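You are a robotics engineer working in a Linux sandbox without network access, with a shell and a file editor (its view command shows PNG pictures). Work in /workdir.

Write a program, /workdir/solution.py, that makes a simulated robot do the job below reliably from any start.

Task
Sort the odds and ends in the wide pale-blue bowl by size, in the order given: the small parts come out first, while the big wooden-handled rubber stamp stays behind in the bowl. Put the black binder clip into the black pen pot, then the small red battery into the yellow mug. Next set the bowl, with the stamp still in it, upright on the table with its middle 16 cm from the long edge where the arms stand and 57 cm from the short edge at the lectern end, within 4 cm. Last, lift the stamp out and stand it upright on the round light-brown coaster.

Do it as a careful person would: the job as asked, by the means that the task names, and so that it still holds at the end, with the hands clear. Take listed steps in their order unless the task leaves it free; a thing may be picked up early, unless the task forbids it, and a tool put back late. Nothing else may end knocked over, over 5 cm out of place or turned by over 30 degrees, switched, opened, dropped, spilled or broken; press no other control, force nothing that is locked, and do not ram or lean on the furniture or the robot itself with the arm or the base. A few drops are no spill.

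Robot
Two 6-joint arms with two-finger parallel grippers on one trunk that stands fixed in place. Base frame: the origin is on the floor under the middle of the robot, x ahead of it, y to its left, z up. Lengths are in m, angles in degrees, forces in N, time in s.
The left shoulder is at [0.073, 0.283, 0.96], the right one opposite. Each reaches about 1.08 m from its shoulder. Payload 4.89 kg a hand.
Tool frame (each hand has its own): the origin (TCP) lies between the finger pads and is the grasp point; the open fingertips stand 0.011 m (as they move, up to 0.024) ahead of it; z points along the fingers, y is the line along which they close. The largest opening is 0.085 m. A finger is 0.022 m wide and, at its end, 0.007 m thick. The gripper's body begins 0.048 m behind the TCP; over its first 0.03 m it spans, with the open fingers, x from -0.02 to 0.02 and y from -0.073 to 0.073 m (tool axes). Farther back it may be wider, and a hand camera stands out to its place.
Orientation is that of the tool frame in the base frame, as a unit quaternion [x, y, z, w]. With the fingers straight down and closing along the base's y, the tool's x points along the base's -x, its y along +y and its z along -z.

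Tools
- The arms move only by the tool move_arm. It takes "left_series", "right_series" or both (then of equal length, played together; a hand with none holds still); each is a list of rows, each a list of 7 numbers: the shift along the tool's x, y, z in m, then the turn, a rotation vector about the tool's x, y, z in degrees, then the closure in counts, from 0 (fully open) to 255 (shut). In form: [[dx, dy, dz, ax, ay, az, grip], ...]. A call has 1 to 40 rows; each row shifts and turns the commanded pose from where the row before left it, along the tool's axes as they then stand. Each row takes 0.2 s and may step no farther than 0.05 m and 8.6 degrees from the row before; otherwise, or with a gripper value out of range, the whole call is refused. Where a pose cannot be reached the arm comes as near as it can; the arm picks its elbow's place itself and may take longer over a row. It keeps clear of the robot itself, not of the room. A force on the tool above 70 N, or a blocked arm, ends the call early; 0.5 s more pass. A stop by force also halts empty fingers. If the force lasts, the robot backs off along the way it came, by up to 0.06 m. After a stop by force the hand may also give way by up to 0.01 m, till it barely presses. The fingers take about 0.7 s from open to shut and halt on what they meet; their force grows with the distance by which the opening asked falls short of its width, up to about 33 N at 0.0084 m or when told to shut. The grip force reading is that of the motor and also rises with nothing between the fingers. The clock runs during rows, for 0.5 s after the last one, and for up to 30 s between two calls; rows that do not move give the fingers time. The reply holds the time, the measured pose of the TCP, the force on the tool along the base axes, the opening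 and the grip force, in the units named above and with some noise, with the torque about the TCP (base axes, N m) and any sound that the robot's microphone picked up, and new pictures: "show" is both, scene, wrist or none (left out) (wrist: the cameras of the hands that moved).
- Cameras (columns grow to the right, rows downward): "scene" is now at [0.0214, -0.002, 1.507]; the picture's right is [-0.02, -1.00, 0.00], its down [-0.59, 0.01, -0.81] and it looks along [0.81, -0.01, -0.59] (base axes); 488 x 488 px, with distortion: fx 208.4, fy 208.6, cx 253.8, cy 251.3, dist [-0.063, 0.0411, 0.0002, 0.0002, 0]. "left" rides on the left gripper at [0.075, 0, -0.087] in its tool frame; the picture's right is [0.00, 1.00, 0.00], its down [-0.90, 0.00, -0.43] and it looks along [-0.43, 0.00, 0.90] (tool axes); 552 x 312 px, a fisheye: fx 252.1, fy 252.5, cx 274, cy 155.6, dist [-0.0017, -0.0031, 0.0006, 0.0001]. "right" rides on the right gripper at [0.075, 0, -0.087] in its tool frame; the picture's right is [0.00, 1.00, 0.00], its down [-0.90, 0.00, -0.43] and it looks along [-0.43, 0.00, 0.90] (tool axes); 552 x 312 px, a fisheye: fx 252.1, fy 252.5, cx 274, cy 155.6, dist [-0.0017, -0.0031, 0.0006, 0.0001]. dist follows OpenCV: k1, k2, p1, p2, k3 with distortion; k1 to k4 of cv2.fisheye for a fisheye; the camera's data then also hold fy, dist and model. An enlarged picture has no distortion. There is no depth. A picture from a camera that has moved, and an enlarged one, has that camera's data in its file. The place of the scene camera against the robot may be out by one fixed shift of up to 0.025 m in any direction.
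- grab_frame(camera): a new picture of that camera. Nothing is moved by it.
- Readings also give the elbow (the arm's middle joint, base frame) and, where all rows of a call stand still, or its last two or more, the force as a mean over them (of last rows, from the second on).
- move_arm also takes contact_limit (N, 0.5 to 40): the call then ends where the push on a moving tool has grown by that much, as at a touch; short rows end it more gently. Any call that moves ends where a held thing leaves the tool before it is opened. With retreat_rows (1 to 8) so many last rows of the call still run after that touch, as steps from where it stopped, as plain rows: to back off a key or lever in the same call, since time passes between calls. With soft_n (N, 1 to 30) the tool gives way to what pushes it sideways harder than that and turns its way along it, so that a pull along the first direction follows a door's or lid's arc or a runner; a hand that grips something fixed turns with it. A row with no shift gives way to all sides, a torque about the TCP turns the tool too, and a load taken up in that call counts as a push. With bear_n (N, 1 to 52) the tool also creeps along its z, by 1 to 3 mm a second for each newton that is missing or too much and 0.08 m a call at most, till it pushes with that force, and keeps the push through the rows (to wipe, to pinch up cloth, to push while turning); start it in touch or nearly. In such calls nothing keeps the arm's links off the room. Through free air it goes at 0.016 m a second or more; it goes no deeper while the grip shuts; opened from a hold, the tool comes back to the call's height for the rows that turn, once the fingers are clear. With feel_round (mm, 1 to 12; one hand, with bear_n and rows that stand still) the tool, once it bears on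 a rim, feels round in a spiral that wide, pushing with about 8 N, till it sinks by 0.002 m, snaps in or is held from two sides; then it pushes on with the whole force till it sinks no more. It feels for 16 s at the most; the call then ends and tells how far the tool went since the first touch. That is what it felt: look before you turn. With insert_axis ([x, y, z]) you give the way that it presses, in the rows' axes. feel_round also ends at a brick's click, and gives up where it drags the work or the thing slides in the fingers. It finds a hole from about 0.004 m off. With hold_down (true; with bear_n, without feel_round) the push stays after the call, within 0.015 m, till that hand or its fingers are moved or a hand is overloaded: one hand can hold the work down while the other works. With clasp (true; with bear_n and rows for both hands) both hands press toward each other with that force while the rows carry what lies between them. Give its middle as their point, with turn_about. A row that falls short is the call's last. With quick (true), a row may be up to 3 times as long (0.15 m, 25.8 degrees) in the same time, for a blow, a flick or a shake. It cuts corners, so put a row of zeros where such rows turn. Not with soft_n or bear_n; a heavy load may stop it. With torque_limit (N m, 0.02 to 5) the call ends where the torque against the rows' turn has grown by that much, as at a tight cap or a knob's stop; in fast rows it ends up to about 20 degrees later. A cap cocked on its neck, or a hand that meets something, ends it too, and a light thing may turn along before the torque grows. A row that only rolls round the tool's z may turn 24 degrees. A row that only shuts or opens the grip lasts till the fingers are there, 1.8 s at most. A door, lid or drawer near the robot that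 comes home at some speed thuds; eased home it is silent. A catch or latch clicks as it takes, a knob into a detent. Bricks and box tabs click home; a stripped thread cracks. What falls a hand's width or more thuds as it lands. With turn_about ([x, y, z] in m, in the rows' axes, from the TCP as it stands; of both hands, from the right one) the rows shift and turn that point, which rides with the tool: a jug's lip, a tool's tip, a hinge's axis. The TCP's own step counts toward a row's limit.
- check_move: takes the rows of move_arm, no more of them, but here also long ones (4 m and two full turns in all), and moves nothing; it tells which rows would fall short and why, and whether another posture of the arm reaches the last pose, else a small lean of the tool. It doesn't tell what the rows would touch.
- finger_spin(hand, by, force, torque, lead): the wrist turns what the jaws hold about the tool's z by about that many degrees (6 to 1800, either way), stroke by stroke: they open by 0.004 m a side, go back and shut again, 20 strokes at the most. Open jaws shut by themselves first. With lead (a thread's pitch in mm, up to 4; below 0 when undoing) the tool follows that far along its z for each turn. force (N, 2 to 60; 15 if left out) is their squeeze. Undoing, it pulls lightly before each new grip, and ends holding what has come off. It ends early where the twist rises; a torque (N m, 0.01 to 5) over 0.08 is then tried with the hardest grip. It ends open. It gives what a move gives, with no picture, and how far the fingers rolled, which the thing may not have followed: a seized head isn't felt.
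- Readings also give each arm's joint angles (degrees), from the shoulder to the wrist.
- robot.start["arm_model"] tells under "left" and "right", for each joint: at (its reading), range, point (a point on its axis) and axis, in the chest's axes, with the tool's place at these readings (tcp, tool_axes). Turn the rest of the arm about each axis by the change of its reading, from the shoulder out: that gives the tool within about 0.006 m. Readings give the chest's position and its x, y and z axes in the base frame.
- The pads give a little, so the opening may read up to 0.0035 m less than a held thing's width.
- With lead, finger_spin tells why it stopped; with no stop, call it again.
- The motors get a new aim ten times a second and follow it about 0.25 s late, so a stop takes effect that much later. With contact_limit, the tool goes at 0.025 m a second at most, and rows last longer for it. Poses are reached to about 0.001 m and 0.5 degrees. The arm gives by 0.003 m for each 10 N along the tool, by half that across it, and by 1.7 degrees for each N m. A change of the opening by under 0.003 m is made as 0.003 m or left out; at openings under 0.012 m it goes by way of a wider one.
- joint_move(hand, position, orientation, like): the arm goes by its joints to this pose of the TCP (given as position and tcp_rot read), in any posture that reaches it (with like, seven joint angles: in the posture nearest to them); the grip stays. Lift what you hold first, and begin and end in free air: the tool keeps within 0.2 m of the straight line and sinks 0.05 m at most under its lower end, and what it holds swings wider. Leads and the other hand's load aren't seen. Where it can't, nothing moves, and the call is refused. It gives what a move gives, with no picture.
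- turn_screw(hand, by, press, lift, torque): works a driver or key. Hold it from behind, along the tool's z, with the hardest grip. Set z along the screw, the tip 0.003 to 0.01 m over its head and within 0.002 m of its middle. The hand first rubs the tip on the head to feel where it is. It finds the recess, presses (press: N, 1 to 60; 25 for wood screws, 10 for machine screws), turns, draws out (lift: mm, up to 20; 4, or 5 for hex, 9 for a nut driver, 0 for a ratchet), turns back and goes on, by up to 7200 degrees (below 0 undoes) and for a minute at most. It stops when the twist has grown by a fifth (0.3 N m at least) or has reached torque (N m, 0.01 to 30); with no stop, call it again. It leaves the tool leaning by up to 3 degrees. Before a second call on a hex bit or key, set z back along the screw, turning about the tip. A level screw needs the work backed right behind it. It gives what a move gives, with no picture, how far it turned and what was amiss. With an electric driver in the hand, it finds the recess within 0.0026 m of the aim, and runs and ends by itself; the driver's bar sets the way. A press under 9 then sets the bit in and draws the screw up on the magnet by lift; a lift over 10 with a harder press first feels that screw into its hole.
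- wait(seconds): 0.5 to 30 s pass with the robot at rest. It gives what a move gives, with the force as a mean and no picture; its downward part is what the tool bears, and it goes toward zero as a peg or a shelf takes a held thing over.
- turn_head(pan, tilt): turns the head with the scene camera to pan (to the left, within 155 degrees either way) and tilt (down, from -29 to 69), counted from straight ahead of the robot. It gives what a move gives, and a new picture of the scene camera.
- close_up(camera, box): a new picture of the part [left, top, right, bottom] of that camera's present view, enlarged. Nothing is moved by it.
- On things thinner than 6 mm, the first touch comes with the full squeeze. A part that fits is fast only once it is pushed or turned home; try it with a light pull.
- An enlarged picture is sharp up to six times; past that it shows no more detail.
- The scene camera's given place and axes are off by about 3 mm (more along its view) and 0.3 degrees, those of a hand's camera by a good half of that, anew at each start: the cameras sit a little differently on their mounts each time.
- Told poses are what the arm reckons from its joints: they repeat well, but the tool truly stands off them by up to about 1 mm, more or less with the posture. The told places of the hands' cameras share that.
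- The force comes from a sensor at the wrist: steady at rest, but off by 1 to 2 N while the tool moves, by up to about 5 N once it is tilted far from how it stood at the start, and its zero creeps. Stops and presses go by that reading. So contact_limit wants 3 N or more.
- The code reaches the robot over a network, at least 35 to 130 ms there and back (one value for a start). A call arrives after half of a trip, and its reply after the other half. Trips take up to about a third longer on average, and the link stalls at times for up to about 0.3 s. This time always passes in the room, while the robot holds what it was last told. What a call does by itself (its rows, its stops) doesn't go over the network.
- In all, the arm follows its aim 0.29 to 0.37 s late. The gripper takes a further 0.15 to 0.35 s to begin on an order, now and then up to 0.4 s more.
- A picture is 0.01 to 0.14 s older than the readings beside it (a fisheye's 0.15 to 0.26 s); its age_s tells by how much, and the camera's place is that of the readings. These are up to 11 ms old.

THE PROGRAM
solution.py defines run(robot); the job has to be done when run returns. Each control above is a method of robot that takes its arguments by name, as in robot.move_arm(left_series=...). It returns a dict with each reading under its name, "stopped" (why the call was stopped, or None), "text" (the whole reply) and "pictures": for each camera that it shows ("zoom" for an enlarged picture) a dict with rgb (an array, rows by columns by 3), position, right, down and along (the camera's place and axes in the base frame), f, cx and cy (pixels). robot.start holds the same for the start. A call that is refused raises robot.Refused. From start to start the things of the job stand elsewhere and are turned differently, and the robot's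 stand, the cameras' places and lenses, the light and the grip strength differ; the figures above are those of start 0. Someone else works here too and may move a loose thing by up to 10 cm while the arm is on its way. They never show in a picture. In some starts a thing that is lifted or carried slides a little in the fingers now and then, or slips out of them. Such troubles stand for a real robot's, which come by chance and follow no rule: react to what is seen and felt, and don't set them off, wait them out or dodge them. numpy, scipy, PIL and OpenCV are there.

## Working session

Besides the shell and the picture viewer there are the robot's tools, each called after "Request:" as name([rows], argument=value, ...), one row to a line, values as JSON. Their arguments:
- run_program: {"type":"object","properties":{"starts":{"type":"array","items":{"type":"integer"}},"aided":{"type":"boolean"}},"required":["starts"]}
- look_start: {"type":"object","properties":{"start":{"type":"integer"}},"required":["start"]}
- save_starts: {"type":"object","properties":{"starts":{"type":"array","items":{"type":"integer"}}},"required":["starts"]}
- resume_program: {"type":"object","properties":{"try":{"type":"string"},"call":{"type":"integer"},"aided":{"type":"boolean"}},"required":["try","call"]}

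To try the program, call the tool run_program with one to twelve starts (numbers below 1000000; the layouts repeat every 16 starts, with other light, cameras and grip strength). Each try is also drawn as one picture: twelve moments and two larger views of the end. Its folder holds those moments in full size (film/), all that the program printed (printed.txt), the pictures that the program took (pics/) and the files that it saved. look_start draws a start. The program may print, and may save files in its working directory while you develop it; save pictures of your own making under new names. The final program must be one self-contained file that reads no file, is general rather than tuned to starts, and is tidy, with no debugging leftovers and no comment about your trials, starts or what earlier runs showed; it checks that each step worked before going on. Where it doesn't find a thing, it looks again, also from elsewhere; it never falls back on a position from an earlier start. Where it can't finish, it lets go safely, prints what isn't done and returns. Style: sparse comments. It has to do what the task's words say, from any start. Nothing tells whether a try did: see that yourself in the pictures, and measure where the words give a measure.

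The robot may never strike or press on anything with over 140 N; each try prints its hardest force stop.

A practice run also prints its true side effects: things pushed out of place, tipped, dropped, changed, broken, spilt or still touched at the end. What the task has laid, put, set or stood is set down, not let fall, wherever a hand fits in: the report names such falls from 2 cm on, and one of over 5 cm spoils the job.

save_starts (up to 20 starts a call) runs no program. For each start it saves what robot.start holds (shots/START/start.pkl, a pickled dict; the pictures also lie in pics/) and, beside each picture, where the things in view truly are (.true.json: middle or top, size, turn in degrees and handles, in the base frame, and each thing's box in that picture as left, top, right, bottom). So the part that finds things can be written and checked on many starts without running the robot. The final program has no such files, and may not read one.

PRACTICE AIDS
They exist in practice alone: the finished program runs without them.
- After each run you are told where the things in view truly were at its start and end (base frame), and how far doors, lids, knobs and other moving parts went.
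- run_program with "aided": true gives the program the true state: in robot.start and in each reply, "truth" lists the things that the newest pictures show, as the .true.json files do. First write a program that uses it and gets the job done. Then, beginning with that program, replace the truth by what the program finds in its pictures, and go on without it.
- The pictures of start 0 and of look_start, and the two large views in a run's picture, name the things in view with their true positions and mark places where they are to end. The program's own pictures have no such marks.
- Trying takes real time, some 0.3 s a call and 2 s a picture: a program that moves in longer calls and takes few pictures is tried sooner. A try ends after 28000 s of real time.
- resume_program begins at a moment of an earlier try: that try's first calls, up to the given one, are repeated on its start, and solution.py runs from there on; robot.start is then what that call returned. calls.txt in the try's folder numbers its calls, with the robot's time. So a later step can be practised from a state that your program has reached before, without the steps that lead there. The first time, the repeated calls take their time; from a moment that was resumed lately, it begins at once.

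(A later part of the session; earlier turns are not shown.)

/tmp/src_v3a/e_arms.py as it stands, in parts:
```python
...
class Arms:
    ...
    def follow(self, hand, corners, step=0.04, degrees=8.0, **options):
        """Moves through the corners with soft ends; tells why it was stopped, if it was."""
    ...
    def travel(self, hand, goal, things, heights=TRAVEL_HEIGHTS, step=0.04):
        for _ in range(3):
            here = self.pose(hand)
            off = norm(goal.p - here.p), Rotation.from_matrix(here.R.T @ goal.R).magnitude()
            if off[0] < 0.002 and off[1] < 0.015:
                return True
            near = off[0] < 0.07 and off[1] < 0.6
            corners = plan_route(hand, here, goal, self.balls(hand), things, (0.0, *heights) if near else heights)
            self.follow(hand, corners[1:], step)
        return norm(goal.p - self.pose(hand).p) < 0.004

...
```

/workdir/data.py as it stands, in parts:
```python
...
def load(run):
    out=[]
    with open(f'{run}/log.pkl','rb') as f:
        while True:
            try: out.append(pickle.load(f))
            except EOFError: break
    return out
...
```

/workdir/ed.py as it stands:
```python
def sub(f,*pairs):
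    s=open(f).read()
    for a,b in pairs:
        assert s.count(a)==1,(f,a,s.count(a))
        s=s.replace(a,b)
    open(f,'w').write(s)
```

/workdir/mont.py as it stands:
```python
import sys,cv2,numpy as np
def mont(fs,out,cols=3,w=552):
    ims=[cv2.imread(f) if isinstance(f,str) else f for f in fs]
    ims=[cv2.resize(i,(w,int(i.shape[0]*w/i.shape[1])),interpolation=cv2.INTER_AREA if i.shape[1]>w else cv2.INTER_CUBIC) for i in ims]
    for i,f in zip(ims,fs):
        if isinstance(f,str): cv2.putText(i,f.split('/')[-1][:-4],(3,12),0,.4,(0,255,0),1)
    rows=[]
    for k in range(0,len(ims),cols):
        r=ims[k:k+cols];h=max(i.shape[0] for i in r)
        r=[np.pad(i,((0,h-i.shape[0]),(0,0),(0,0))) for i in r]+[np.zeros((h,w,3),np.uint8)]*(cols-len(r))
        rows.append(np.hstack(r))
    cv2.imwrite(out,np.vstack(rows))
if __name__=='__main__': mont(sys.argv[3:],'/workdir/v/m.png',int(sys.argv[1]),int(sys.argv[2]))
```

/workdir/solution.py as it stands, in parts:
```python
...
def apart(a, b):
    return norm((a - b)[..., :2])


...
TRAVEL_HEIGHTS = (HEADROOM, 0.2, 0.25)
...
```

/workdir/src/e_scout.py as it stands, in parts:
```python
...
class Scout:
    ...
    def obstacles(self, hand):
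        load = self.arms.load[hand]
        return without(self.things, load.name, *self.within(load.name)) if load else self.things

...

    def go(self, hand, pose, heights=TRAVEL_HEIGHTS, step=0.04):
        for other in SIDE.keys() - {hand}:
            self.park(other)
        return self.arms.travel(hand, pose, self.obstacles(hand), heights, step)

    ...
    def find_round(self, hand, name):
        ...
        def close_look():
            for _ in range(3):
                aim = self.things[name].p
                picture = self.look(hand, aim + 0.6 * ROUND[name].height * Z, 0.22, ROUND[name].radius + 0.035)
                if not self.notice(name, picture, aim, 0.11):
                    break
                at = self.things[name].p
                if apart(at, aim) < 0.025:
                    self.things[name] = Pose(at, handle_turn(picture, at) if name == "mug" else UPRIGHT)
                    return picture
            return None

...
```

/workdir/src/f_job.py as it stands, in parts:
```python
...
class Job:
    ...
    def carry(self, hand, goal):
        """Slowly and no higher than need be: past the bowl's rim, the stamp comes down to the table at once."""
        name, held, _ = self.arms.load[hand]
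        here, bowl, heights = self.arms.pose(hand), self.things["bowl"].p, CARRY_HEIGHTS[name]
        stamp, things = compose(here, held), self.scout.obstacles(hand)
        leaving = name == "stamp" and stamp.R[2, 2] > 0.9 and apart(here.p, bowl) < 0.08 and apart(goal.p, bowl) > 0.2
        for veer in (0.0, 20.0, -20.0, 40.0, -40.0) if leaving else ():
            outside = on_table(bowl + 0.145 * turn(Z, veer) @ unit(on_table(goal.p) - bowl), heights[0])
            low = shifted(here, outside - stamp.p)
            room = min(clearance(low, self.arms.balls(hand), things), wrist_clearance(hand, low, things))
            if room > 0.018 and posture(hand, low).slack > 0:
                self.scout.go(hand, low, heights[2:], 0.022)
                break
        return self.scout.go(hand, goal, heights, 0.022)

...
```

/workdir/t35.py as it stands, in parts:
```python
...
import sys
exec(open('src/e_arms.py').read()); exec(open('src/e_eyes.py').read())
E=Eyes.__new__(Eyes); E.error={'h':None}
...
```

```bash
cd /workdir && grep -n "\.go(\|\.travel(" src/[a-f]_*.py && PYTHONPATH=. python - <<'E'
import ed
ed.sub('src/e_scout.py',('''    def go(self, hand, pose, heights=TRAVEL_HEIGHTS, step=0.04):
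''','''    def go(self, hand, pose, heights=TRAVEL_HEIGHTS):
'''),('''self.obstacles(hand), heights, step)''','''self.obstacles(hand), heights)'''),
('''                if apart(at, aim) < 0.025:
''','''                if apart(at, aim) < 0.025 or self.arms.load[hand]:
'''))
ed.sub('src/e_arms.py',('''heights=TRAVEL_HEIGHTS, step=0.04):''','''heights=TRAVEL_HEIGHTS):'''),('''self.follow(hand, corners[1:], step)''','''self.follow(hand, corners[1:], 0.022 if self.load[hand] else 0.04)'''))
ed.sub('src/f_job.py',('''heights[2:], 0.022)''','''heights[2:])'''),('''goal, heights, 0.022)''','''goal, heights)'''),('''"""Slowly and no higher than need be: past''','''"""No higher than need be: past'''))
E
./build.sh && awk 'length>120' solution.py; python -m pyflakes solution.py 2>/dev/null; grep -n "_spy\|_log\|truth\|open(" solution.py | grep -v "arms.open\|def open"; grep -n "#" solution.py | cut -c1-160; cp solution.py /tmp/final_v3.py; rm -rf /tmp/src_v3; cp -r src /tmp/src_v3
```

```text
src/e_scout.py:34:        return self.arms.travel(hand, Pose(PARKING * [1, SIDE[hand], 1], DOWN), self.obstacles(hand))
src/e_scout.py:39:        return self.arms.travel(hand, pose, self.obstacles(hand), heights, step)
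src/e_scout.py:49:                self.go(hand, pose)
src/f_job.py:184:        if not self.scout.go(hand, grasp.hover):
src/f_job.py:238:                self.scout.go(hand, low, heights[2:], 0.022)
src/f_job.py:240:        return self.scout.go(hand, goal, heights, 0.022)
1760 solution.py
31:    "jug": Round(0.125, 0.225, 0.025, 0.125, 0.0),  # jug and glasses with a margin, as they are only to be avoided
35:# Rounded boxes (middle, half size of the core, radius) in mm, in each thing's own frame.
42:HANDLE = (57, 0, 52), (11, 3, 24), 8  # the mug's
44:# The stamp's block: closing axis, width, and where (x, y, z in mm) the pads may take it.
49:# ---------------------------------------------------------------- geometry
264:# ---------------------------------------------------------------- pictures
275:    if on_hand:  # only the cooler parts, as it looks down on a tan floor
297:    bleached = ramp(np.minimum(r, g), 250, 257) * (0.45 + 0.55 * ramp(g - b, 2, 16))  # plain white may be anything
383:# ---------------------------------------------------------------- what the things look like
387:# For full marks, the needed share of a thing's outline has to be in view, and plenty of its colour has to show.
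437:LOOP = np.array([(11.4, 9.5, 0), (5.3, 14.5, 0), (6.3, 35.5, 0), (3, 39.3, 0)])  # one half of the clip's
438:EDGES = np.array([(0, -0.7, 0), (0, 0, 0), (0.5, 0, 0)])  # of the table, from its near corner at the lectern end
473:# ---------------------------------------------------------------- matching
675:# ---------------------------------------------------------------- planning
677:Pinch = namedtuple("Pinch", "width gap give tips z y cost")  # give: how far the fingertips may stay short
679:Aim = namedtuple("Aim", "target poses costs rise")  # without poses, the thing goes into a narrow vessel
681:Touch = namedtuple("Touch", "ways toward lift cost")  # lift: after the fingertips have met the thing or the floor
686:HEADROOM = 0.16  # where nothing is known, what is this high above the table passes over glasses and the like
728:        if bulky:  # the camera looks past the load, which stays upright
820:            height = floor + (0.009 if normal @ pose.R[:, 1] > 0.9 else 0.002)  # in front, above the loop
1025:# ---------------------------------------------------------------- the arms
1114:# ---------------------------------------------------------------- the eyes
1176:# ---------------------------------------------------------------- finding things
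1182:STRAY = {"clip": 0.2, "battery": 0.65, "stamp": 0.4}  # how far from where it was last known a thing can have got
1366:        if not there and name == "battery":  # it may stand on end
1439:# ---------------------------------------------------------------- the job
1553:        strange = apart(things[name].p, self.spare) if aim.target == "spare" else 0  # unknown things may stand near
1702:        self.grasp = grasp._replace(gap=grasp.width + RELEASE)  # wider, the fingers would jam
1754:    except Exception as trouble:  # whatever stops the job, nothing may stay in the hands
```

Request:
run_program(starts=[148,149,150,151,152,153,154,155,156,157,158,159])

```text
start 148: the program ran to its end; ended at 259 s after 105 calls; force stops 0; side effects: none; picture: runs/047_start148/film.png
truly, at the start (base frame, m): binder clip middle [0.8, 0.088, 0.762], turned -1.0 degrees; pen pot middle [0.857, 0.442, 0.799], turned -100.0 degrees; rechargeable cell middle [0.791, 0.034, 0.761], turned 0.0 degrees; mug middle [0.643, -0.114, 0.797], turned -145.0 degrees; rinsing bowl middle [0.8, 0.05, 0.783], turned 0.0 degrees; meeting table top [0.89, -0.192, 0.75], turned 0.0 degrees; rubber stamp middle [0.831, 0.045, 0.792], turned 0.0 degrees; coaster middle [0.99, 0.055, 0.753], turned 0.0 degrees; water glass middle [0.66, 0.48, 0.81], turned 0.0 degrees
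truly, at the end (base frame, m): binder clip middle [0.85, 0.447, 0.762], turned 34.0 degrees; pen pot middle [0.857, 0.442, 0.799], turned -100.0 degrees; rechargeable cell middle [0.65, -0.104, 0.764], turned 33.0 degrees; mug middle [0.643, -0.114, 0.797], turned -145.0 degrees; rinsing bowl middle [0.696, 0.259, 0.783], turned -4.0 degrees; meeting table top [0.89, -0.192, 0.75], turned 0.0 degrees; rubber stamp middle [0.989, 0.055, 0.794], turned -23.0 degrees; coaster middle [0.99, 0.055, 0.753], turned 0.0 degrees; water glass middle [0.66, 0.48, 0.81], turned 0.0 degrees; agenda middle [0.66, 0.632, 0.75], its own corners [[0.562, 0.549, 0.751], [0.771, 0.567, 0.75], [0.758, 0.715, 0.75], [0.549, 0.697, 0.75]], 100% lying open
truly, parts that move: phone stopwatch key slides from 0 (shut) to 1 (open) mm: -0 at the start, -0 to -0 on the way, -0 at the end; speech length dial turns from 0 (shut) to 180 (open) degrees: 0 at the start, 0 to 0 on the way, 0 at the end; reset key slides from 0 (shut) to 2 (open) mm: -0 at the start, -0 to -0 on the way, -0 at the end; timer power switch slides from 0 (shut) to 12 (open) mm: 0 at the start, 0 to 0 on the way, 0 at the end; start and stop key slides from 0 (shut) to 2 (open) mm: -0 at the start, -0 to -0 on the way, -0 at the end
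All done.

start 149: the program ran to its end; ended at 264 s after 106 calls; force stops 0; side effects: none; picture: runs/047_start149/film.png
truly, at the start (base frame, m): binder clip middle [0.75, 0.138, 0.762], turned -1.0 degrees; pen pot middle [0.852, 0.378, 0.799], turned -176.0 degrees; rechargeable cell middle [0.741, 0.084, 0.761], turned 0.0 degrees; mug middle [0.535, -0.025, 0.797], turned 114.0 degrees; rinsing bowl middle [0.75, 0.1, 0.783], turned 0.0 degrees; meeting table top [0.84, -0.143, 0.75], turned 0.0 degrees; rubber stamp middle [0.781, 0.095, 0.792], turned 0.0 degrees; coaster middle [0.938, 0.244, 0.753], turned -81.0 degrees; water glass middle [0.61, 0.53, 0.81], turned 0.0 degrees; tall glass middle [0.83, -0.15, 0.825], turned 0.0 degrees
truly, at the end (base frame, m): binder clip middle [0.852, 0.383, 0.762], turned 9.0 degrees; pen pot middle [0.852, 0.378, 0.799], turned -176.0 degrees; rechargeable cell middle [0.534, -0.033, 0.764], turned -32.0 degrees; mug middle [0.535, -0.025, 0.797], turned 114.0 degrees; rinsing bowl middle [0.646, 0.308, 0.783], turned -4.0 degrees; meeting table top [0.84, -0.143, 0.75], turned 0.0 degrees; rubber stamp middle [0.94, 0.244, 0.794], turned -90.0 degrees; coaster middle [0.938, 0.244, 0.753], turned -81.0 degrees; water glass middle [0.61, 0.53, 0.81], turned 0.0 degrees; bell plunger middle [0.6, -0.75, 0.809], slid to -0.0 (shut 0.0, open 0.006); agenda middle [0.61, 0.682, 0.75], its own corners [[0.512, 0.599, 0.751], [0.721, 0.617, 0.75], [0.708, 0.765, 0.75], [0.499, 0.747, 0.75]], 100% lying open
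truly, parts that move: bell plunger slides from 0 (shut) to 6 (open) mm: -0 at the start, -0 to -0 on the way, -0 at the end; phone stopwatch key slides from 0 (shut) to 1 (open) mm: -0 at the start, -0 to -0 on the way, -0 at the end; speech length dial turns from 0 (shut) to 180 (open) degrees: 0 at the start, 0 to 0 on the way, 0 at the end; start and stop key slides from 0 (shut) to 2 (open) mm: -0 at the start, -0 to -0 on the way, -0 at the end; timer power switch slides from 0 (shut) to 12 (open) mm: 0 at the start, 0 to 0 on the way, 0 at the end; reset key slides from 0 (shut) to 2 (open) mm: -0 at the start, -0 to -0 on the way, -0 at the end
All done.

start 150: the program ran to its end; ended at 279 s after 117 calls; force stops 0; side effects: none; picture: runs/047_start150/film.png
truly, at the start (base frame, m): binder clip middle [0.85, 0.088, 0.762], turned -1.0 degrees; pen pot middle [0.92, 0.419, 0.799], turned 22.0 degrees; rechargeable cell middle [0.841, 0.034, 0.761], turned 0.0 degrees; mug middle [0.634, -0.315, 0.797], turned -11.0 degrees; rinsing bowl middle [0.85, 0.05, 0.783], turned 0.0 degrees; meeting table top [0.94, -0.192, 0.75], turned 0.0 degrees; rubber stamp middle [0.881, 0.045, 0.792], turned 0.0 degrees; coaster middle [1.021, 0.105, 0.753], turned -41.0 degrees; tall glass middle [0.93, -0.2, 0.825], turned 0.0 degrees
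truly, at the end (base frame, m): binder clip middle [0.915, 0.423, 0.762], turned 32.0 degrees; pen pot middle [0.92, 0.419, 0.799], turned 22.0 degrees; rechargeable cell middle [0.618, -0.319, 0.764], turned -26.0 degrees; mug middle [0.633, -0.315, 0.797], turned -11.0 degrees; rinsing bowl middle [0.745, 0.263, 0.783], turned -4.0 degrees; meeting table top [0.94, -0.192, 0.75], turned 0.0 degrees; rubber stamp middle [1.02, 0.105, 0.794], turned 9.0 degrees; coaster middle [1.021, 0.105, 0.753], turned -41.0 degrees; water glass middle [0.71, 0.48, 0.81], turned 0.0 degrees
truly, parts that move: phone stopwatch key slides from 0 (shut) to 1 (open) mm: -0 at the start, -0 to -0 on the way, -0 at the end; speech length dial turns from 0 (shut) to 180 (open) degrees: 0 at the start, 0 to 0 on the way, 0 at the end; timer power switch slides from 0 (shut) to 12 (open) mm: 0 at the start, 0 to 0 on the way, 0 at the end; start and stop key slides from 0 (shut) to 2 (open) mm: -0 at the start, -0 to -0 on the way, -0 at the end; reset key slides from 0 (shut) to 2 (open) mm: -0 at the start, -0 to -0 on the way, -0 at the end
All done.

start 151: the program ran to its end; ended at 265 s after 107 calls; force stops 0; side effects: none; picture: runs/047_start151/film.png
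truly, at the start (base frame, m): binder clip middle [0.8, 0.138, 0.762], turned -1.0 degrees; pen pot middle [0.82, 0.5, 0.799], turned -177.0 degrees; rechargeable cell middle [0.791, 0.084, 0.761], turned 0.0 degrees; mug middle [0.646, -0.073, 0.797], turned 50.0 degrees; rinsing bowl middle [0.8, 0.1, 0.783], turned 0.0 degrees; meeting table top [0.89, -0.143, 0.75], turned 0.0 degrees; rubber stamp middle [0.831, 0.095, 0.792], turned 0.0 degrees; coaster middle [0.991, 0.202, 0.753], turned -88.0 degrees; water glass middle [0.66, 0.53, 0.81], turned 0.0 degrees
truly, at the end (base frame, m): binder clip middle [0.818, 0.507, 0.762], turned 30.0 degrees; pen pot middle [0.821, 0.501, 0.799], turned -177.0 degrees; rechargeable cell middle [0.63, -0.081, 0.764], turned -28.0 degrees; mug middle [0.646, -0.073, 0.797], turned 50.0 degrees; rinsing bowl middle [0.685, 0.315, 0.783], turned 5.0 degrees; meeting table top [0.89, -0.143, 0.75], turned 0.0 degrees; rubber stamp middle [0.992, 0.202, 0.794], turned 26.0 degrees; coaster middle [0.991, 0.202, 0.753], turned -88.0 degrees; water glass middle [0.66, 0.53, 0.81], turned 0.0 degrees
truly, parts that move: bell plunger slides from 0 (shut) to 6 (open) mm: -0 at the start, -0 to -0 on the way, -0 at the end; phone stopwatch key slides from 0 (shut) to 1 (open) mm: -0 at the start, -0 to -0 on the way, -0 at the end; speech length dial turns from 0 (shut) to 180 (open) degrees: 0 at the start, 0 to 0 on the way, 0 at the end; start and stop key slides from 0 (shut) to 2 (open) mm: -0 at the start, -0 to -0 on the way, -0 at the end
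All done.

start 152: the program ran to its end; ended at 277 s after 107 calls; force stops 0; side effects: none; picture: runs/047_start152/film.png
truly, at the start (base frame, m): binder clip middle [0.85, 0.138, 0.762], turned -1.0 degrees; pen pot middle [0.933, 0.262, 0.799], turned 176.0 degrees; rechargeable cell middle [0.841, 0.084, 0.761], turned 0.0 degrees; mug middle [0.749, -0.347, 0.797], turned -110.0 degrees; rinsing bowl middle [0.85, 0.1, 0.783], turned 0.0 degrees; meeting table top [0.94, -0.143, 0.75], turned 0.0 degrees; rubber stamp middle [0.881, 0.095, 0.792], turned 0.0 degrees; coaster middle [1.04, 0.105, 0.753], turned 0.0 degrees; water glass middle [0.71, 0.53, 0.81], turned 0.0 degrees
truly, at the end (base frame, m): binder clip middle [0.935, 0.268, 0.762], turned 53.0 degrees; pen pot middle [0.934, 0.263, 0.799], turned 176.0 degrees; rechargeable cell middle [0.755, -0.332, 0.764], turned -31.0 degrees; mug middle [0.749, -0.347, 0.797], turned -109.0 degrees; rinsing bowl middle [0.735, 0.316, 0.783], turned 5.0 degrees; meeting table top [0.94, -0.143, 0.75], turned 0.0 degrees; rubber stamp middle [1.041, 0.106, 0.794], turned 20.0 degrees; coaster middle [1.04, 0.105, 0.753], turned 0.0 degrees; water glass middle [0.71, 0.53, 0.81], turned 0.0 degrees
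truly, parts that move: phone stopwatch key slides from 0 (shut) to 1 (open) mm: -0 at the start, -0 to -0 on the way, -0 at the end; speech length dial turns from 0 (shut) to 180 (open) degrees: 0 at the start, 0 to 0 on the way, 0 at the end; start and stop key slides from 0 (shut) to 2 (open) mm: -0 at the start, -0 to -0 on the way, -0 at the end; timer power switch slides from 0 (shut) to 12 (open) mm: 0 at the start, 0 to 0 on the way, 0 at the end; bell plunger slides from 0 (shut) to 6 (open) mm: -0 at the start, -0 to -0 on the way, -0 at the end
All done.

start 153: the program ran to its end; ended at 269 s after 110 calls; force stops 0; side effects: none; picture: runs/047_start153/film.png
truly, at the start (base frame, m): binder clip middle [0.85, 0.038, 0.762], turned -1.0 degrees; pen pot middle [0.952, 0.395, 0.799], turned -69.0 degrees; rechargeable cell middle [0.841, -0.016, 0.761], turned 0.0 degrees; mug middle [0.745, -0.168, 0.797], turned 115.0 degrees; rinsing bowl middle [0.85, 0.0, 0.783], turned 0.0 degrees; meeting table top [0.94, -0.243, 0.75], turned 0.0 degrees; rubber stamp middle [0.881, -0.005, 0.792], turned 0.0 degrees; coaster middle [0.94, 0.157, 0.753], turned 8.0 degrees; water glass middle [0.71, 0.43, 0.81], turned 0.0 degrees; agenda middle [0.71, 0.582, 0.75], its own corners [[0.612, 0.499, 0.751], [0.821, 0.517, 0.75], [0.808, 0.665, 0.75], [0.599, 0.647, 0.75]], 100% lying open; sugar sachet middle [0.865, 0.525, 0.752], turned -35.0 degrees; marker cap middle [0.754, 0.683, 0.76], turned -79.0 degrees
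truly, at the end (base frame, m): binder clip middle [0.946, 0.391, 0.762], turned 92.0 degrees; pen pot middle [0.953, 0.396, 0.799], turned -70.0 degrees; rechargeable cell middle [0.759, -0.183, 0.764], turned -33.0 degrees; mug middle [0.744, -0.168, 0.797], turned 115.0 degrees; rinsing bowl middle [0.738, 0.216, 0.783], turned 0.0 degrees; meeting table top [0.94, -0.243, 0.75], turned 0.0 degrees; rubber stamp middle [0.94, 0.16, 0.794], turned 5.0 degrees; coaster middle [0.94, 0.157, 0.753], turned 8.0 degrees; water glass middle [0.71, 0.43, 0.81], turned 0.0 degrees
truly, parts that move: phone stopwatch key slides from 0 (shut) to 1 (open) mm: -0 at the start, -0 to -0 on the way, -0 at the end; speech length dial turns from 0 (shut) to 180 (open) degrees: 0 at the start, 0 to 0 on the way, 0 at the end; timer power switch slides from 0 (shut) to 12 (open) mm: 0 at the start, 0 to 0 on the way, 0 at the end; start and stop key slides from 0 (shut) to 2 (open) mm: -0 at the start, -0 to -0 on the way, -0 at the end; reset key slides from 0 (shut) to 2 (open) mm: -0 at the start, -0 to -0 on the way, -0 at the end
All done.

start 154: the program ran to its end; ended at 274 s after 109 calls; force stops 0; side effects: none; picture: runs/047_start154/film.png
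truly, at the start (base frame, m): binder clip middle [0.8, 0.088, 0.762], turned -1.0 degrees; pen pot middle [0.871, 0.413, 0.799], turned -19.0 degrees; rechargeable cell middle [0.791, 0.034, 0.761], turned 0.0 degrees; mug middle [0.654, -0.33, 0.797], turned 77.0 degrees; rinsing bowl middle [0.8, 0.05, 0.783], turned 0.0 degrees; meeting table top [0.89, -0.192, 0.75], turned 0.0 degrees; rubber stamp middle [0.831, 0.045, 0.792], turned 0.0 degrees; coaster middle [0.966, 0.086, 0.753], turned 0.0 degrees; water glass middle [0.66, 0.48, 0.81], turned 0.0 degrees
truly, at the end (base frame, m): binder clip middle [0.865, 0.418, 0.762], turned 28.0 degrees; pen pot middle [0.87, 0.412, 0.799], turned -19.0 degrees; mug middle [0.654, -0.33, 0.797], turned 77.0 degrees; rinsing bowl middle [0.692, 0.261, 0.783], turned -4.0 degrees; meeting table top [0.89, -0.192, 0.75], turned 0.0 degrees; rubber stamp middle [0.966, 0.087, 0.794], turned 1.0 degrees; coaster middle [0.966, 0.086, 0.753], turned 0.0 degrees; water glass middle [0.66, 0.48, 0.81], turned 0.0 degrees; agenda middle [0.66, 0.632, 0.75], its own corners [[0.562, 0.549, 0.751], [0.771, 0.567, 0.75], [0.758, 0.715, 0.75], [0.549, 0.697, 0.75]], 100% lying open
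truly, parts that move: phone stopwatch key slides from 0 (shut) to 1 (open) mm: -0 at the start, -0 to -0 on the way, -0 at the end; speech length dial turns from 0 (shut) to 180 (open) degrees: 0 at the start, 0 to 0 on the way, 0 at the end; start and stop key slides from 0 (shut) to 2 (open) mm: -0 at the start, -0 to -0 on the way, -0 at the end; reset key slides from 0 (shut) to 2 (open) mm: -0 at the start, -0 to -0 on the way, -0 at the end; timer power switch slides from 0 (shut) to 12 (open) mm: 0 at the start, 0 to 0 on the way, 0 at the end
All done.

start 155: the program ran to its end; ended at 274 s after 111 calls; force stops 0; side effects: none; picture: runs/047_start155/film.png
truly, at the start (base frame, m): binder clip middle [0.8, 0.088, 0.762], turned -1.0 degrees; pen pot middle [0.864, 0.421, 0.799], turned -22.0 degrees; rechargeable cell middle [0.791, 0.034, 0.761], turned 0.0 degrees; mug middle [0.672, -0.12, 0.797], turned -11.0 degrees; rinsing bowl middle [0.8, 0.05, 0.783], turned 0.0 degrees; meeting table top [0.89, -0.192, 0.75], turned 0.0 degrees; rubber stamp middle [0.831, 0.045, 0.792], turned 0.0 degrees; coaster middle [0.987, 0.114, 0.753], turned 163.0 degrees; water glass middle [0.66, 0.48, 0.81], turned 0.0 degrees
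truly, at the end (base frame, m): binder clip middle [0.865, 0.421, 0.762], turned 12.0 degrees; pen pot middle [0.864, 0.422, 0.799], turned -22.0 degrees; rechargeable cell middle [0.641, -0.124, 0.764], turned -156.0 degrees; mug middle [0.672, -0.121, 0.797], turned -9.0 degrees; rinsing bowl middle [0.696, 0.262, 0.783], turned -4.0 degrees; meeting table top [0.89, -0.192, 0.75], turned 0.0 degrees; rubber stamp middle [0.988, 0.114, 0.794], turned 1.0 degrees; coaster middle [0.987, 0.114, 0.753], turned 163.0 degrees; water glass middle [0.66, 0.48, 0.81], turned 0.0 degrees; agenda middle [0.66, 0.632, 0.75], its own corners [[0.562, 0.549, 0.751], [0.771, 0.567, 0.75], [0.758, 0.715, 0.75], [0.549, 0.697, 0.75]], 100% lying open
truly, parts that move: phone stopwatch key slides from 0 (shut) to 1 (open) mm: -0 at the start, -0 to -0 on the way, -0 at the end; speech length dial turns from 0 (shut) to 180 (open) degrees: 0 at the start, 0 to 0 on the way, 0 at the end; start and stop key slides from 0 (shut) to 2 (open) mm: -0 at the start, -0 to -0 on the way, -0 at the end; timer power switch slides from 0 (shut) to 12 (open) mm: 0 at the start, 0 to 0 on the way, 0 at the end; reset key slides from 0 (shut) to 2 (open) mm: -0 at the start, -0 to -0 on the way, -0 at the end
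All done.

start 156: the program ran to its end; ended at 256 s after 107 calls; force stops 0; side effects: none; picture: runs/047_start156/film.png
truly, at the start (base frame, m): binder clip middle [0.8, 0.088, 0.762], turned -1.0 degrees; pen pot middle [0.846, 0.479, 0.799], turned 35.0 degrees; rechargeable cell middle [0.791, 0.034, 0.761], turned 0.0 degrees; mug middle [0.743, -0.118, 0.797], turned 120.0 degrees; rinsing bowl middle [0.8, 0.05, 0.783], turned 0.0 degrees; meeting table top [0.89, -0.192, 0.75], turned 0.0 degrees; rubber stamp middle [0.831, 0.045, 0.792], turned 0.0 degrees; coaster middle [0.982, 0.14, 0.753], turned -126.0 degrees; water glass middle [0.66, 0.48, 0.81], turned 0.0 degrees
truly, at the end (base frame, m): binder clip middle [0.849, 0.487, 0.762], turned 19.0 degrees; pen pot middle [0.846, 0.479, 0.799], turned 35.0 degrees; rechargeable cell middle [0.748, -0.142, 0.764], turned 29.0 degrees; mug middle [0.743, -0.118, 0.797], turned 120.0 degrees; rinsing bowl middle [0.688, 0.266, 0.783], turned 2.0 degrees; meeting table top [0.89, -0.192, 0.75], turned 0.0 degrees; rubber stamp middle [0.983, 0.14, 0.794], turned 48.0 degrees; coaster middle [0.982, 0.14, 0.753], turned -126.0 degrees; water glass middle [0.66, 0.48, 0.81], turned 0.0 degrees; agenda middle [0.66, 0.632, 0.75], its own corners [[0.562, 0.549, 0.751], [0.771, 0.567, 0.75], [0.758, 0.715, 0.75], [0.549, 0.697, 0.75]], 100% lying open
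truly, parts that move: phone stopwatch key slides from 0 (shut) to 1 (open) mm: -0 at the start, -0 to -0 on the way, -0 at the end; speech length dial turns from 0 (shut) to 180 (open) degrees: 0 at the start, 0 to 0 on the way, 0 at the end; start and stop key slides from 0 (shut) to 2 (open) mm: -0 at the start, -0 to -0 on the way, -0 at the end; timer power switch slides from 0 (shut) to 12 (open) mm: 0 at the start, 0 to 0 on the way, 0 at the end; reset key slides from 0 (shut) to 2 (open) mm: -0 at the start, -0 to -0 on the way, -0 at the end
All done.

start 157: the program ran to its end; ended at 304 s after 120 calls; force stops 0; side effects: none; picture: runs/047_start157/film.png
truly, at the start (base frame, m): binder clip middle [0.8, 0.088, 0.762], turned -1.0 degrees; pen pot middle [0.891, 0.395, 0.799], turned -112.0 degrees; rechargeable cell middle [0.791, 0.034, 0.761], turned 0.0 degrees; mug middle [0.732, -0.161, 0.797], turned 18.0 degrees; rinsing bowl middle [0.8, 0.05, 0.783], turned 0.0 degrees; meeting table top [0.89, -0.192, 0.75], turned 0.0 degrees; rubber stamp middle [0.831, 0.045, 0.792], turned 0.0 degrees; coaster middle [0.987, 0.168, 0.753], turned -97.0 degrees; water glass middle [0.66, 0.48, 0.81], turned 0.0 degrees
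truly, at the end (base frame, m): binder clip middle [0.887, 0.401, 0.762], turned 31.0 degrees; pen pot middle [0.891, 0.395, 0.799], turned -112.0 degrees; rechargeable cell middle [0.714, -0.166, 0.764], turned -131.0 degrees; mug middle [0.732, -0.161, 0.797], turned 18.0 degrees; rinsing bowl middle [0.694, 0.26, 0.783], turned -4.0 degrees; meeting table top [0.89, -0.192, 0.75], turned 0.0 degrees; rubber stamp middle [0.989, 0.168, 0.794], turned -30.0 degrees; coaster middle [0.987, 0.168, 0.753], turned -97.0 degrees; water glass middle [0.66, 0.48, 0.81], turned 0.0 degrees; agenda middle [0.66, 0.632, 0.75], its own corners [[0.562, 0.549, 0.751], [0.771, 0.567, 0.75], [0.758, 0.715, 0.75], [0.549, 0.697, 0.75]], 100% lying open
truly, parts that move: phone stopwatch key slides from 0 (shut) to 1 (open) mm: -0 at the start, -0 to -0 on the way, -0 at the end; speech length dial turns from 0 (shut) to 180 (open) degrees: 0 at the start, 0 to 0 on the way, 0 at the end; start and stop key slides from 0 (shut) to 2 (open) mm: -0 at the start, -0 to -0 on the way, -0 at the end; reset key slides from 0 (shut) to 2 (open) mm: -0 at the start, -0 to -0 on the way, -0 at the end
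All done.

start 158: the program ran to its end; ended at 433 s after 153 calls; force stops 0; side effects: none; picture: runs/047_start158/film.png
truly, at the start (base frame, m): binder clip middle [0.85, 0.038, 0.762], turned -1.0 degrees; pen pot middle [0.822, 0.39, 0.799], turned 33.0 degrees; rechargeable cell middle [0.841, -0.016, 0.761], turned 0.0 degrees; mug middle [0.756, -0.377, 0.797], turned 97.0 degrees; rinsing bowl middle [0.85, 0.0, 0.783], turned 0.0 degrees; meeting table top [0.94, -0.243, 0.75], turned 0.0 degrees; rubber stamp middle [0.881, -0.005, 0.792], turned 0.0 degrees; coaster middle [0.982, 0.171, 0.753], turned -40.0 degrees; water glass middle [0.71, 0.43, 0.81], turned 0.0 degrees
truly, at the end (base frame, m): binder clip middle [0.82, 0.397, 0.762], turned 30.0 degrees; pen pot middle [0.822, 0.39, 0.799], turned 33.0 degrees; mug middle [0.756, -0.377, 0.797], turned 97.0 degrees; rinsing bowl middle [0.742, 0.215, 0.783], turned 0.0 degrees; meeting table top [0.94, -0.243, 0.75], turned 0.0 degrees; rubber stamp middle [0.981, 0.171, 0.794], turned -5.0 degrees; coaster middle [0.982, 0.171, 0.753], turned -40.0 degrees; water glass middle [0.71, 0.43, 0.81], turned 0.0 degrees
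truly, parts that move: phone stopwatch key slides from 0 (shut) to 1 (open) mm: -0 at the start, -0 to -0 on the way, -0 at the end; speech length dial turns from 0 (shut) to 180 (open) degrees: 0 at the start, 0 to 0 on the way, 0 at the end; start and stop key slides from 0 (shut) to 2 (open) mm: -0 at the start, -0 to -0 on the way, -0 at the end; reset key slides from 0 (shut) to 2 (open) mm: -0 at the start, -0 to -0 on the way, -0 at the end; timer power switch slides from 0 (shut) to 12 (open) mm: 0 at the start, 0 to 0 on the way, 0 at the end; bell plunger slides from 0 (shut) to 6 (open) mm: -0 at the start, -0 to -0 on the way, -0 at the end
All done.

start 159: the program ran to its end; ended at 304 s after 119 calls; force stops 0; side effects: none; picture: runs/047_start159/film.png
truly, at the start (base frame, m): binder clip middle [0.8, 0.088, 0.762], turned -1.0 degrees; pen pot middle [0.804, 0.435, 0.799], turned -146.0 degrees; rechargeable cell middle [0.791, 0.034, 0.761], turned 0.0 degrees; mug middle [0.581, -0.283, 0.797], turned -159.0 degrees; rinsing bowl middle [0.8, 0.05, 0.783], turned 0.0 degrees; meeting table top [0.89, -0.192, 0.75], turned 0.0 degrees; rubber stamp middle [0.831, 0.045, 0.792], turned 0.0 degrees; coaster middle [0.98, 0.197, 0.753], turned -59.0 degrees; water glass middle [0.66, 0.48, 0.81], turned 0.0 degrees; tall glass middle [0.88, -0.2, 0.825], turned 0.0 degrees; orange-ringed microphone middle [0.85, -0.437, 0.772], turned 90.0 degrees
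truly, at the end (base frame, m): binder clip middle [0.805, 0.44, 0.762], turned 33.0 degrees; pen pot middle [0.804, 0.435, 0.799], turned -146.0 degrees; rechargeable cell middle [0.598, -0.276, 0.764], turned 110.0 degrees; mug middle [0.581, -0.283, 0.797], turned -159.0 degrees; rinsing bowl middle [0.693, 0.257, 0.783], turned -4.0 degrees; meeting table top [0.89, -0.192, 0.75], turned 0.0 degrees; rubber stamp middle [0.981, 0.196, 0.794], turned -10.0 degrees; coaster middle [0.98, 0.197, 0.753], turned -59.0 degrees; water glass middle [0.66, 0.48, 0.81], turned 0.0 degrees; agenda middle [0.66, 0.632, 0.75], its own corners [[0.562, 0.549, 0.751], [0.771, 0.567, 0.75], [0.758, 0.715, 0.75], [0.549, 0.697, 0.75]], 100% lying open
truly, parts that move: phone stopwatch key slides from 0 (shut) to 1 (open) mm: -0 at the start, -0 to -0 on the way, -0 at the end; speech length dial turns from 0 (shut) to 180 (open) degrees: 0 at the start, 0 to 0 on the way, 0 at the end; start and stop key slides from 0 (shut) to 2 (open) mm: -0 at the start, -0 to -0 on the way, -0 at the end; reset key slides from 0 (shut) to 2 (open) mm: -0 at the start, -0 to -0 on the way, -0 at the end
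All done.
```

```bash
cd /workdir && cat /tmp/mugs.py; for s in 150 157 158 159; do echo == $s; grep -i "stopped\|left the\|thud" runs/047_start$s/calls.txt | cut -c1-170; done; head -5 runs/047_start158/calls.txt | cut -c1-200
```

```text
import glob,json,numpy as np,subprocess
T={124:(.743,-.118),126:(.756,-.377),128:(.743,-.335),129:(.777,-.301),134:(.634,-.315)}
items=[(s,xy) for s,xy in T.items()]+[(134,(.92,.419))]
out=[]
for s,xy in items:
    best=None
    for f in sorted(glob.glob(f'runs/033_start{s}/pics/*_zoom.json')):
        d=json.load(open(f)); p=np.array(d['position']); a=np.array(d['along'])
        v=np.array([*xy,.8])-p
        if p[2]<1.08 and np.hypot(*v[:2])<0.06: best=f
    print(s,best); out.append(best.replace('.json','.png'))
subprocess.run(['python','mont.py','3','480',*out])
== 150
== 157
== 158
== 159
1 3.3 s move_arm
2 6.5 s move_arm
3 10.1 s move_arm
4 10.1 s close_up
5 15.2 s move_arm
```

View /workdir/runs/047_start158/film.png

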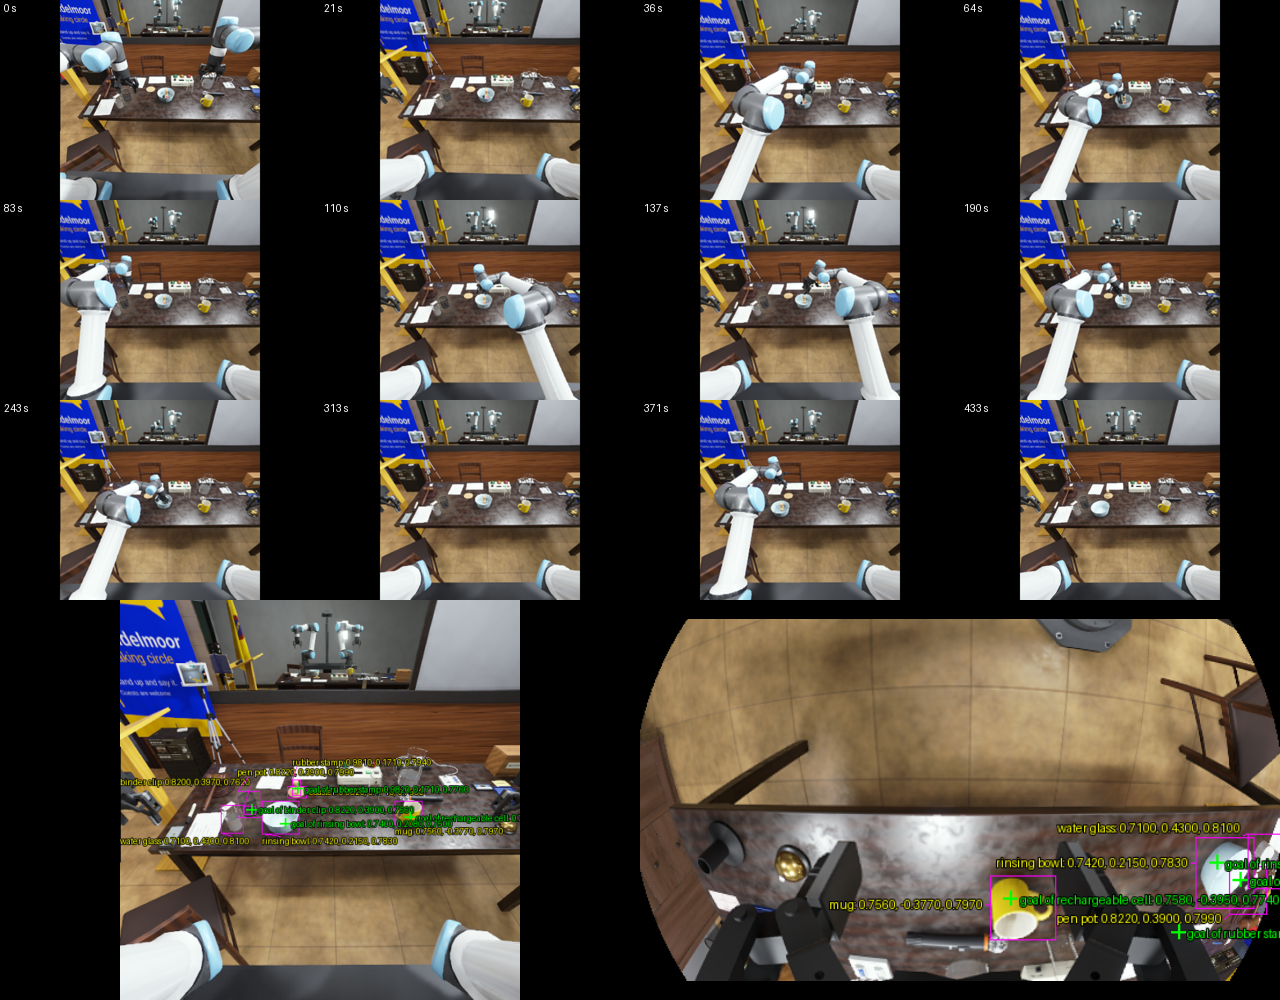

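```bash
cd /workdir && python mont.py 8 230 $(ls runs/047_start158/pics/*_zoom.png | sed -n 6,45p) && cp v/m.png v/m158.png; sed -i 's/^T=.*/T={154:(.654,-.33),158:(.756,-.377)}/; s/^items=.*/items=list(T.items())/; s/033_start/047_start/' /tmp/mugs.py; python /tmp/mugs.py
```

```text
154 runs/047_start154/pics/075_zoom.json
158 runs/047_start158/pics/126_zoom.json
```

View /workdir/v/m158.png

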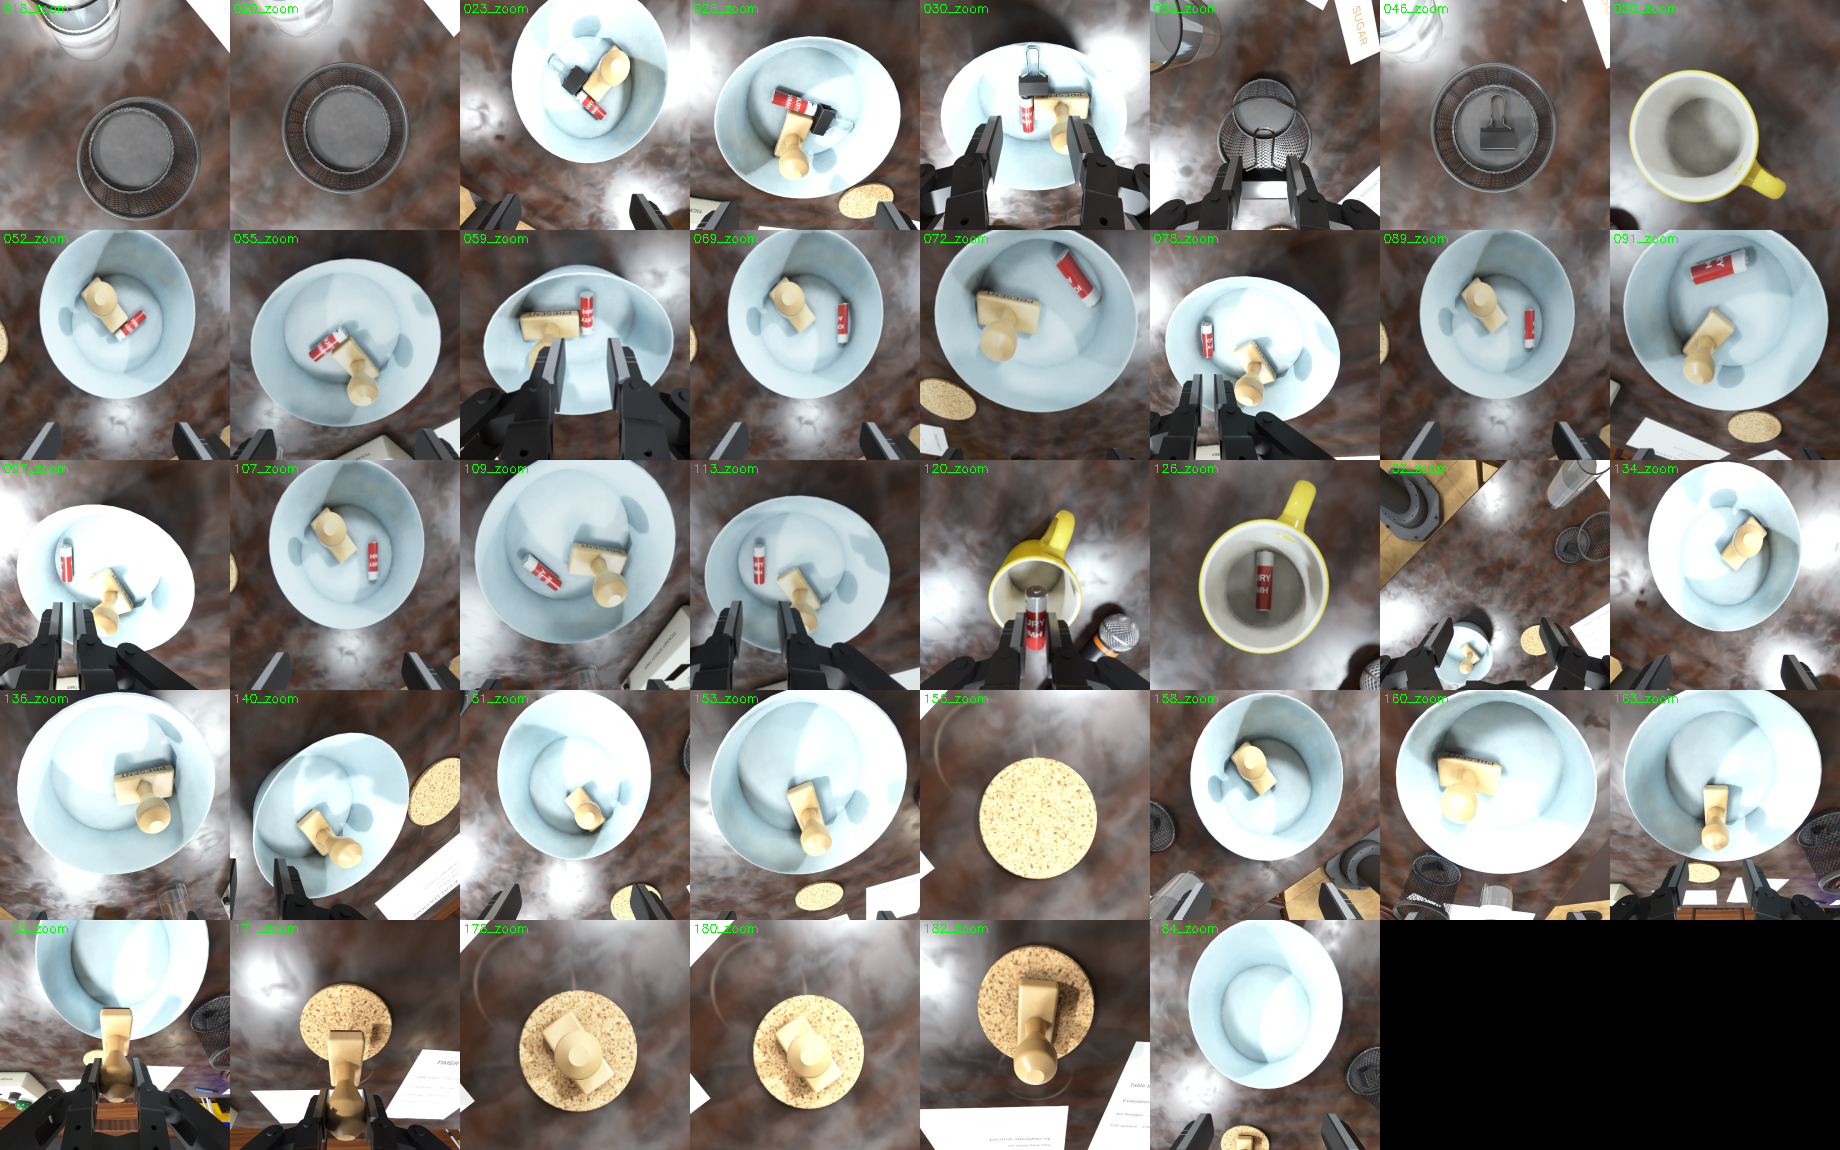

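View /workdir/v/m.png

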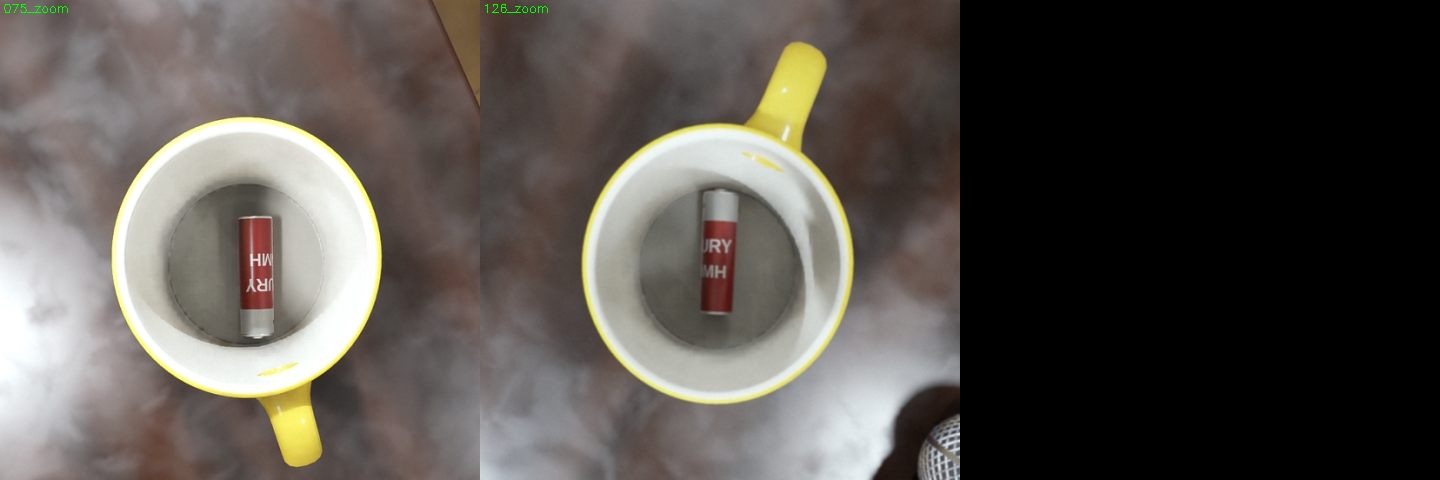

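```bash
cd /workdir; for s in 150 157 159; do python mont.py 10 185 $(ls runs/047_start$s/pics/*_zoom.png | sed -n 6,45p) && cp v/m.png v/m$s.png; done; python - <<'E'
import cv2,numpy as np
cv2.imwrite('v/m.png',np.vstack([np.pad(cv2.imread(f'v/m{s}.png'),((0,14),(0,0),(0,0))) for s in(150,157,159)]))
E
```

```text
(no output)
```

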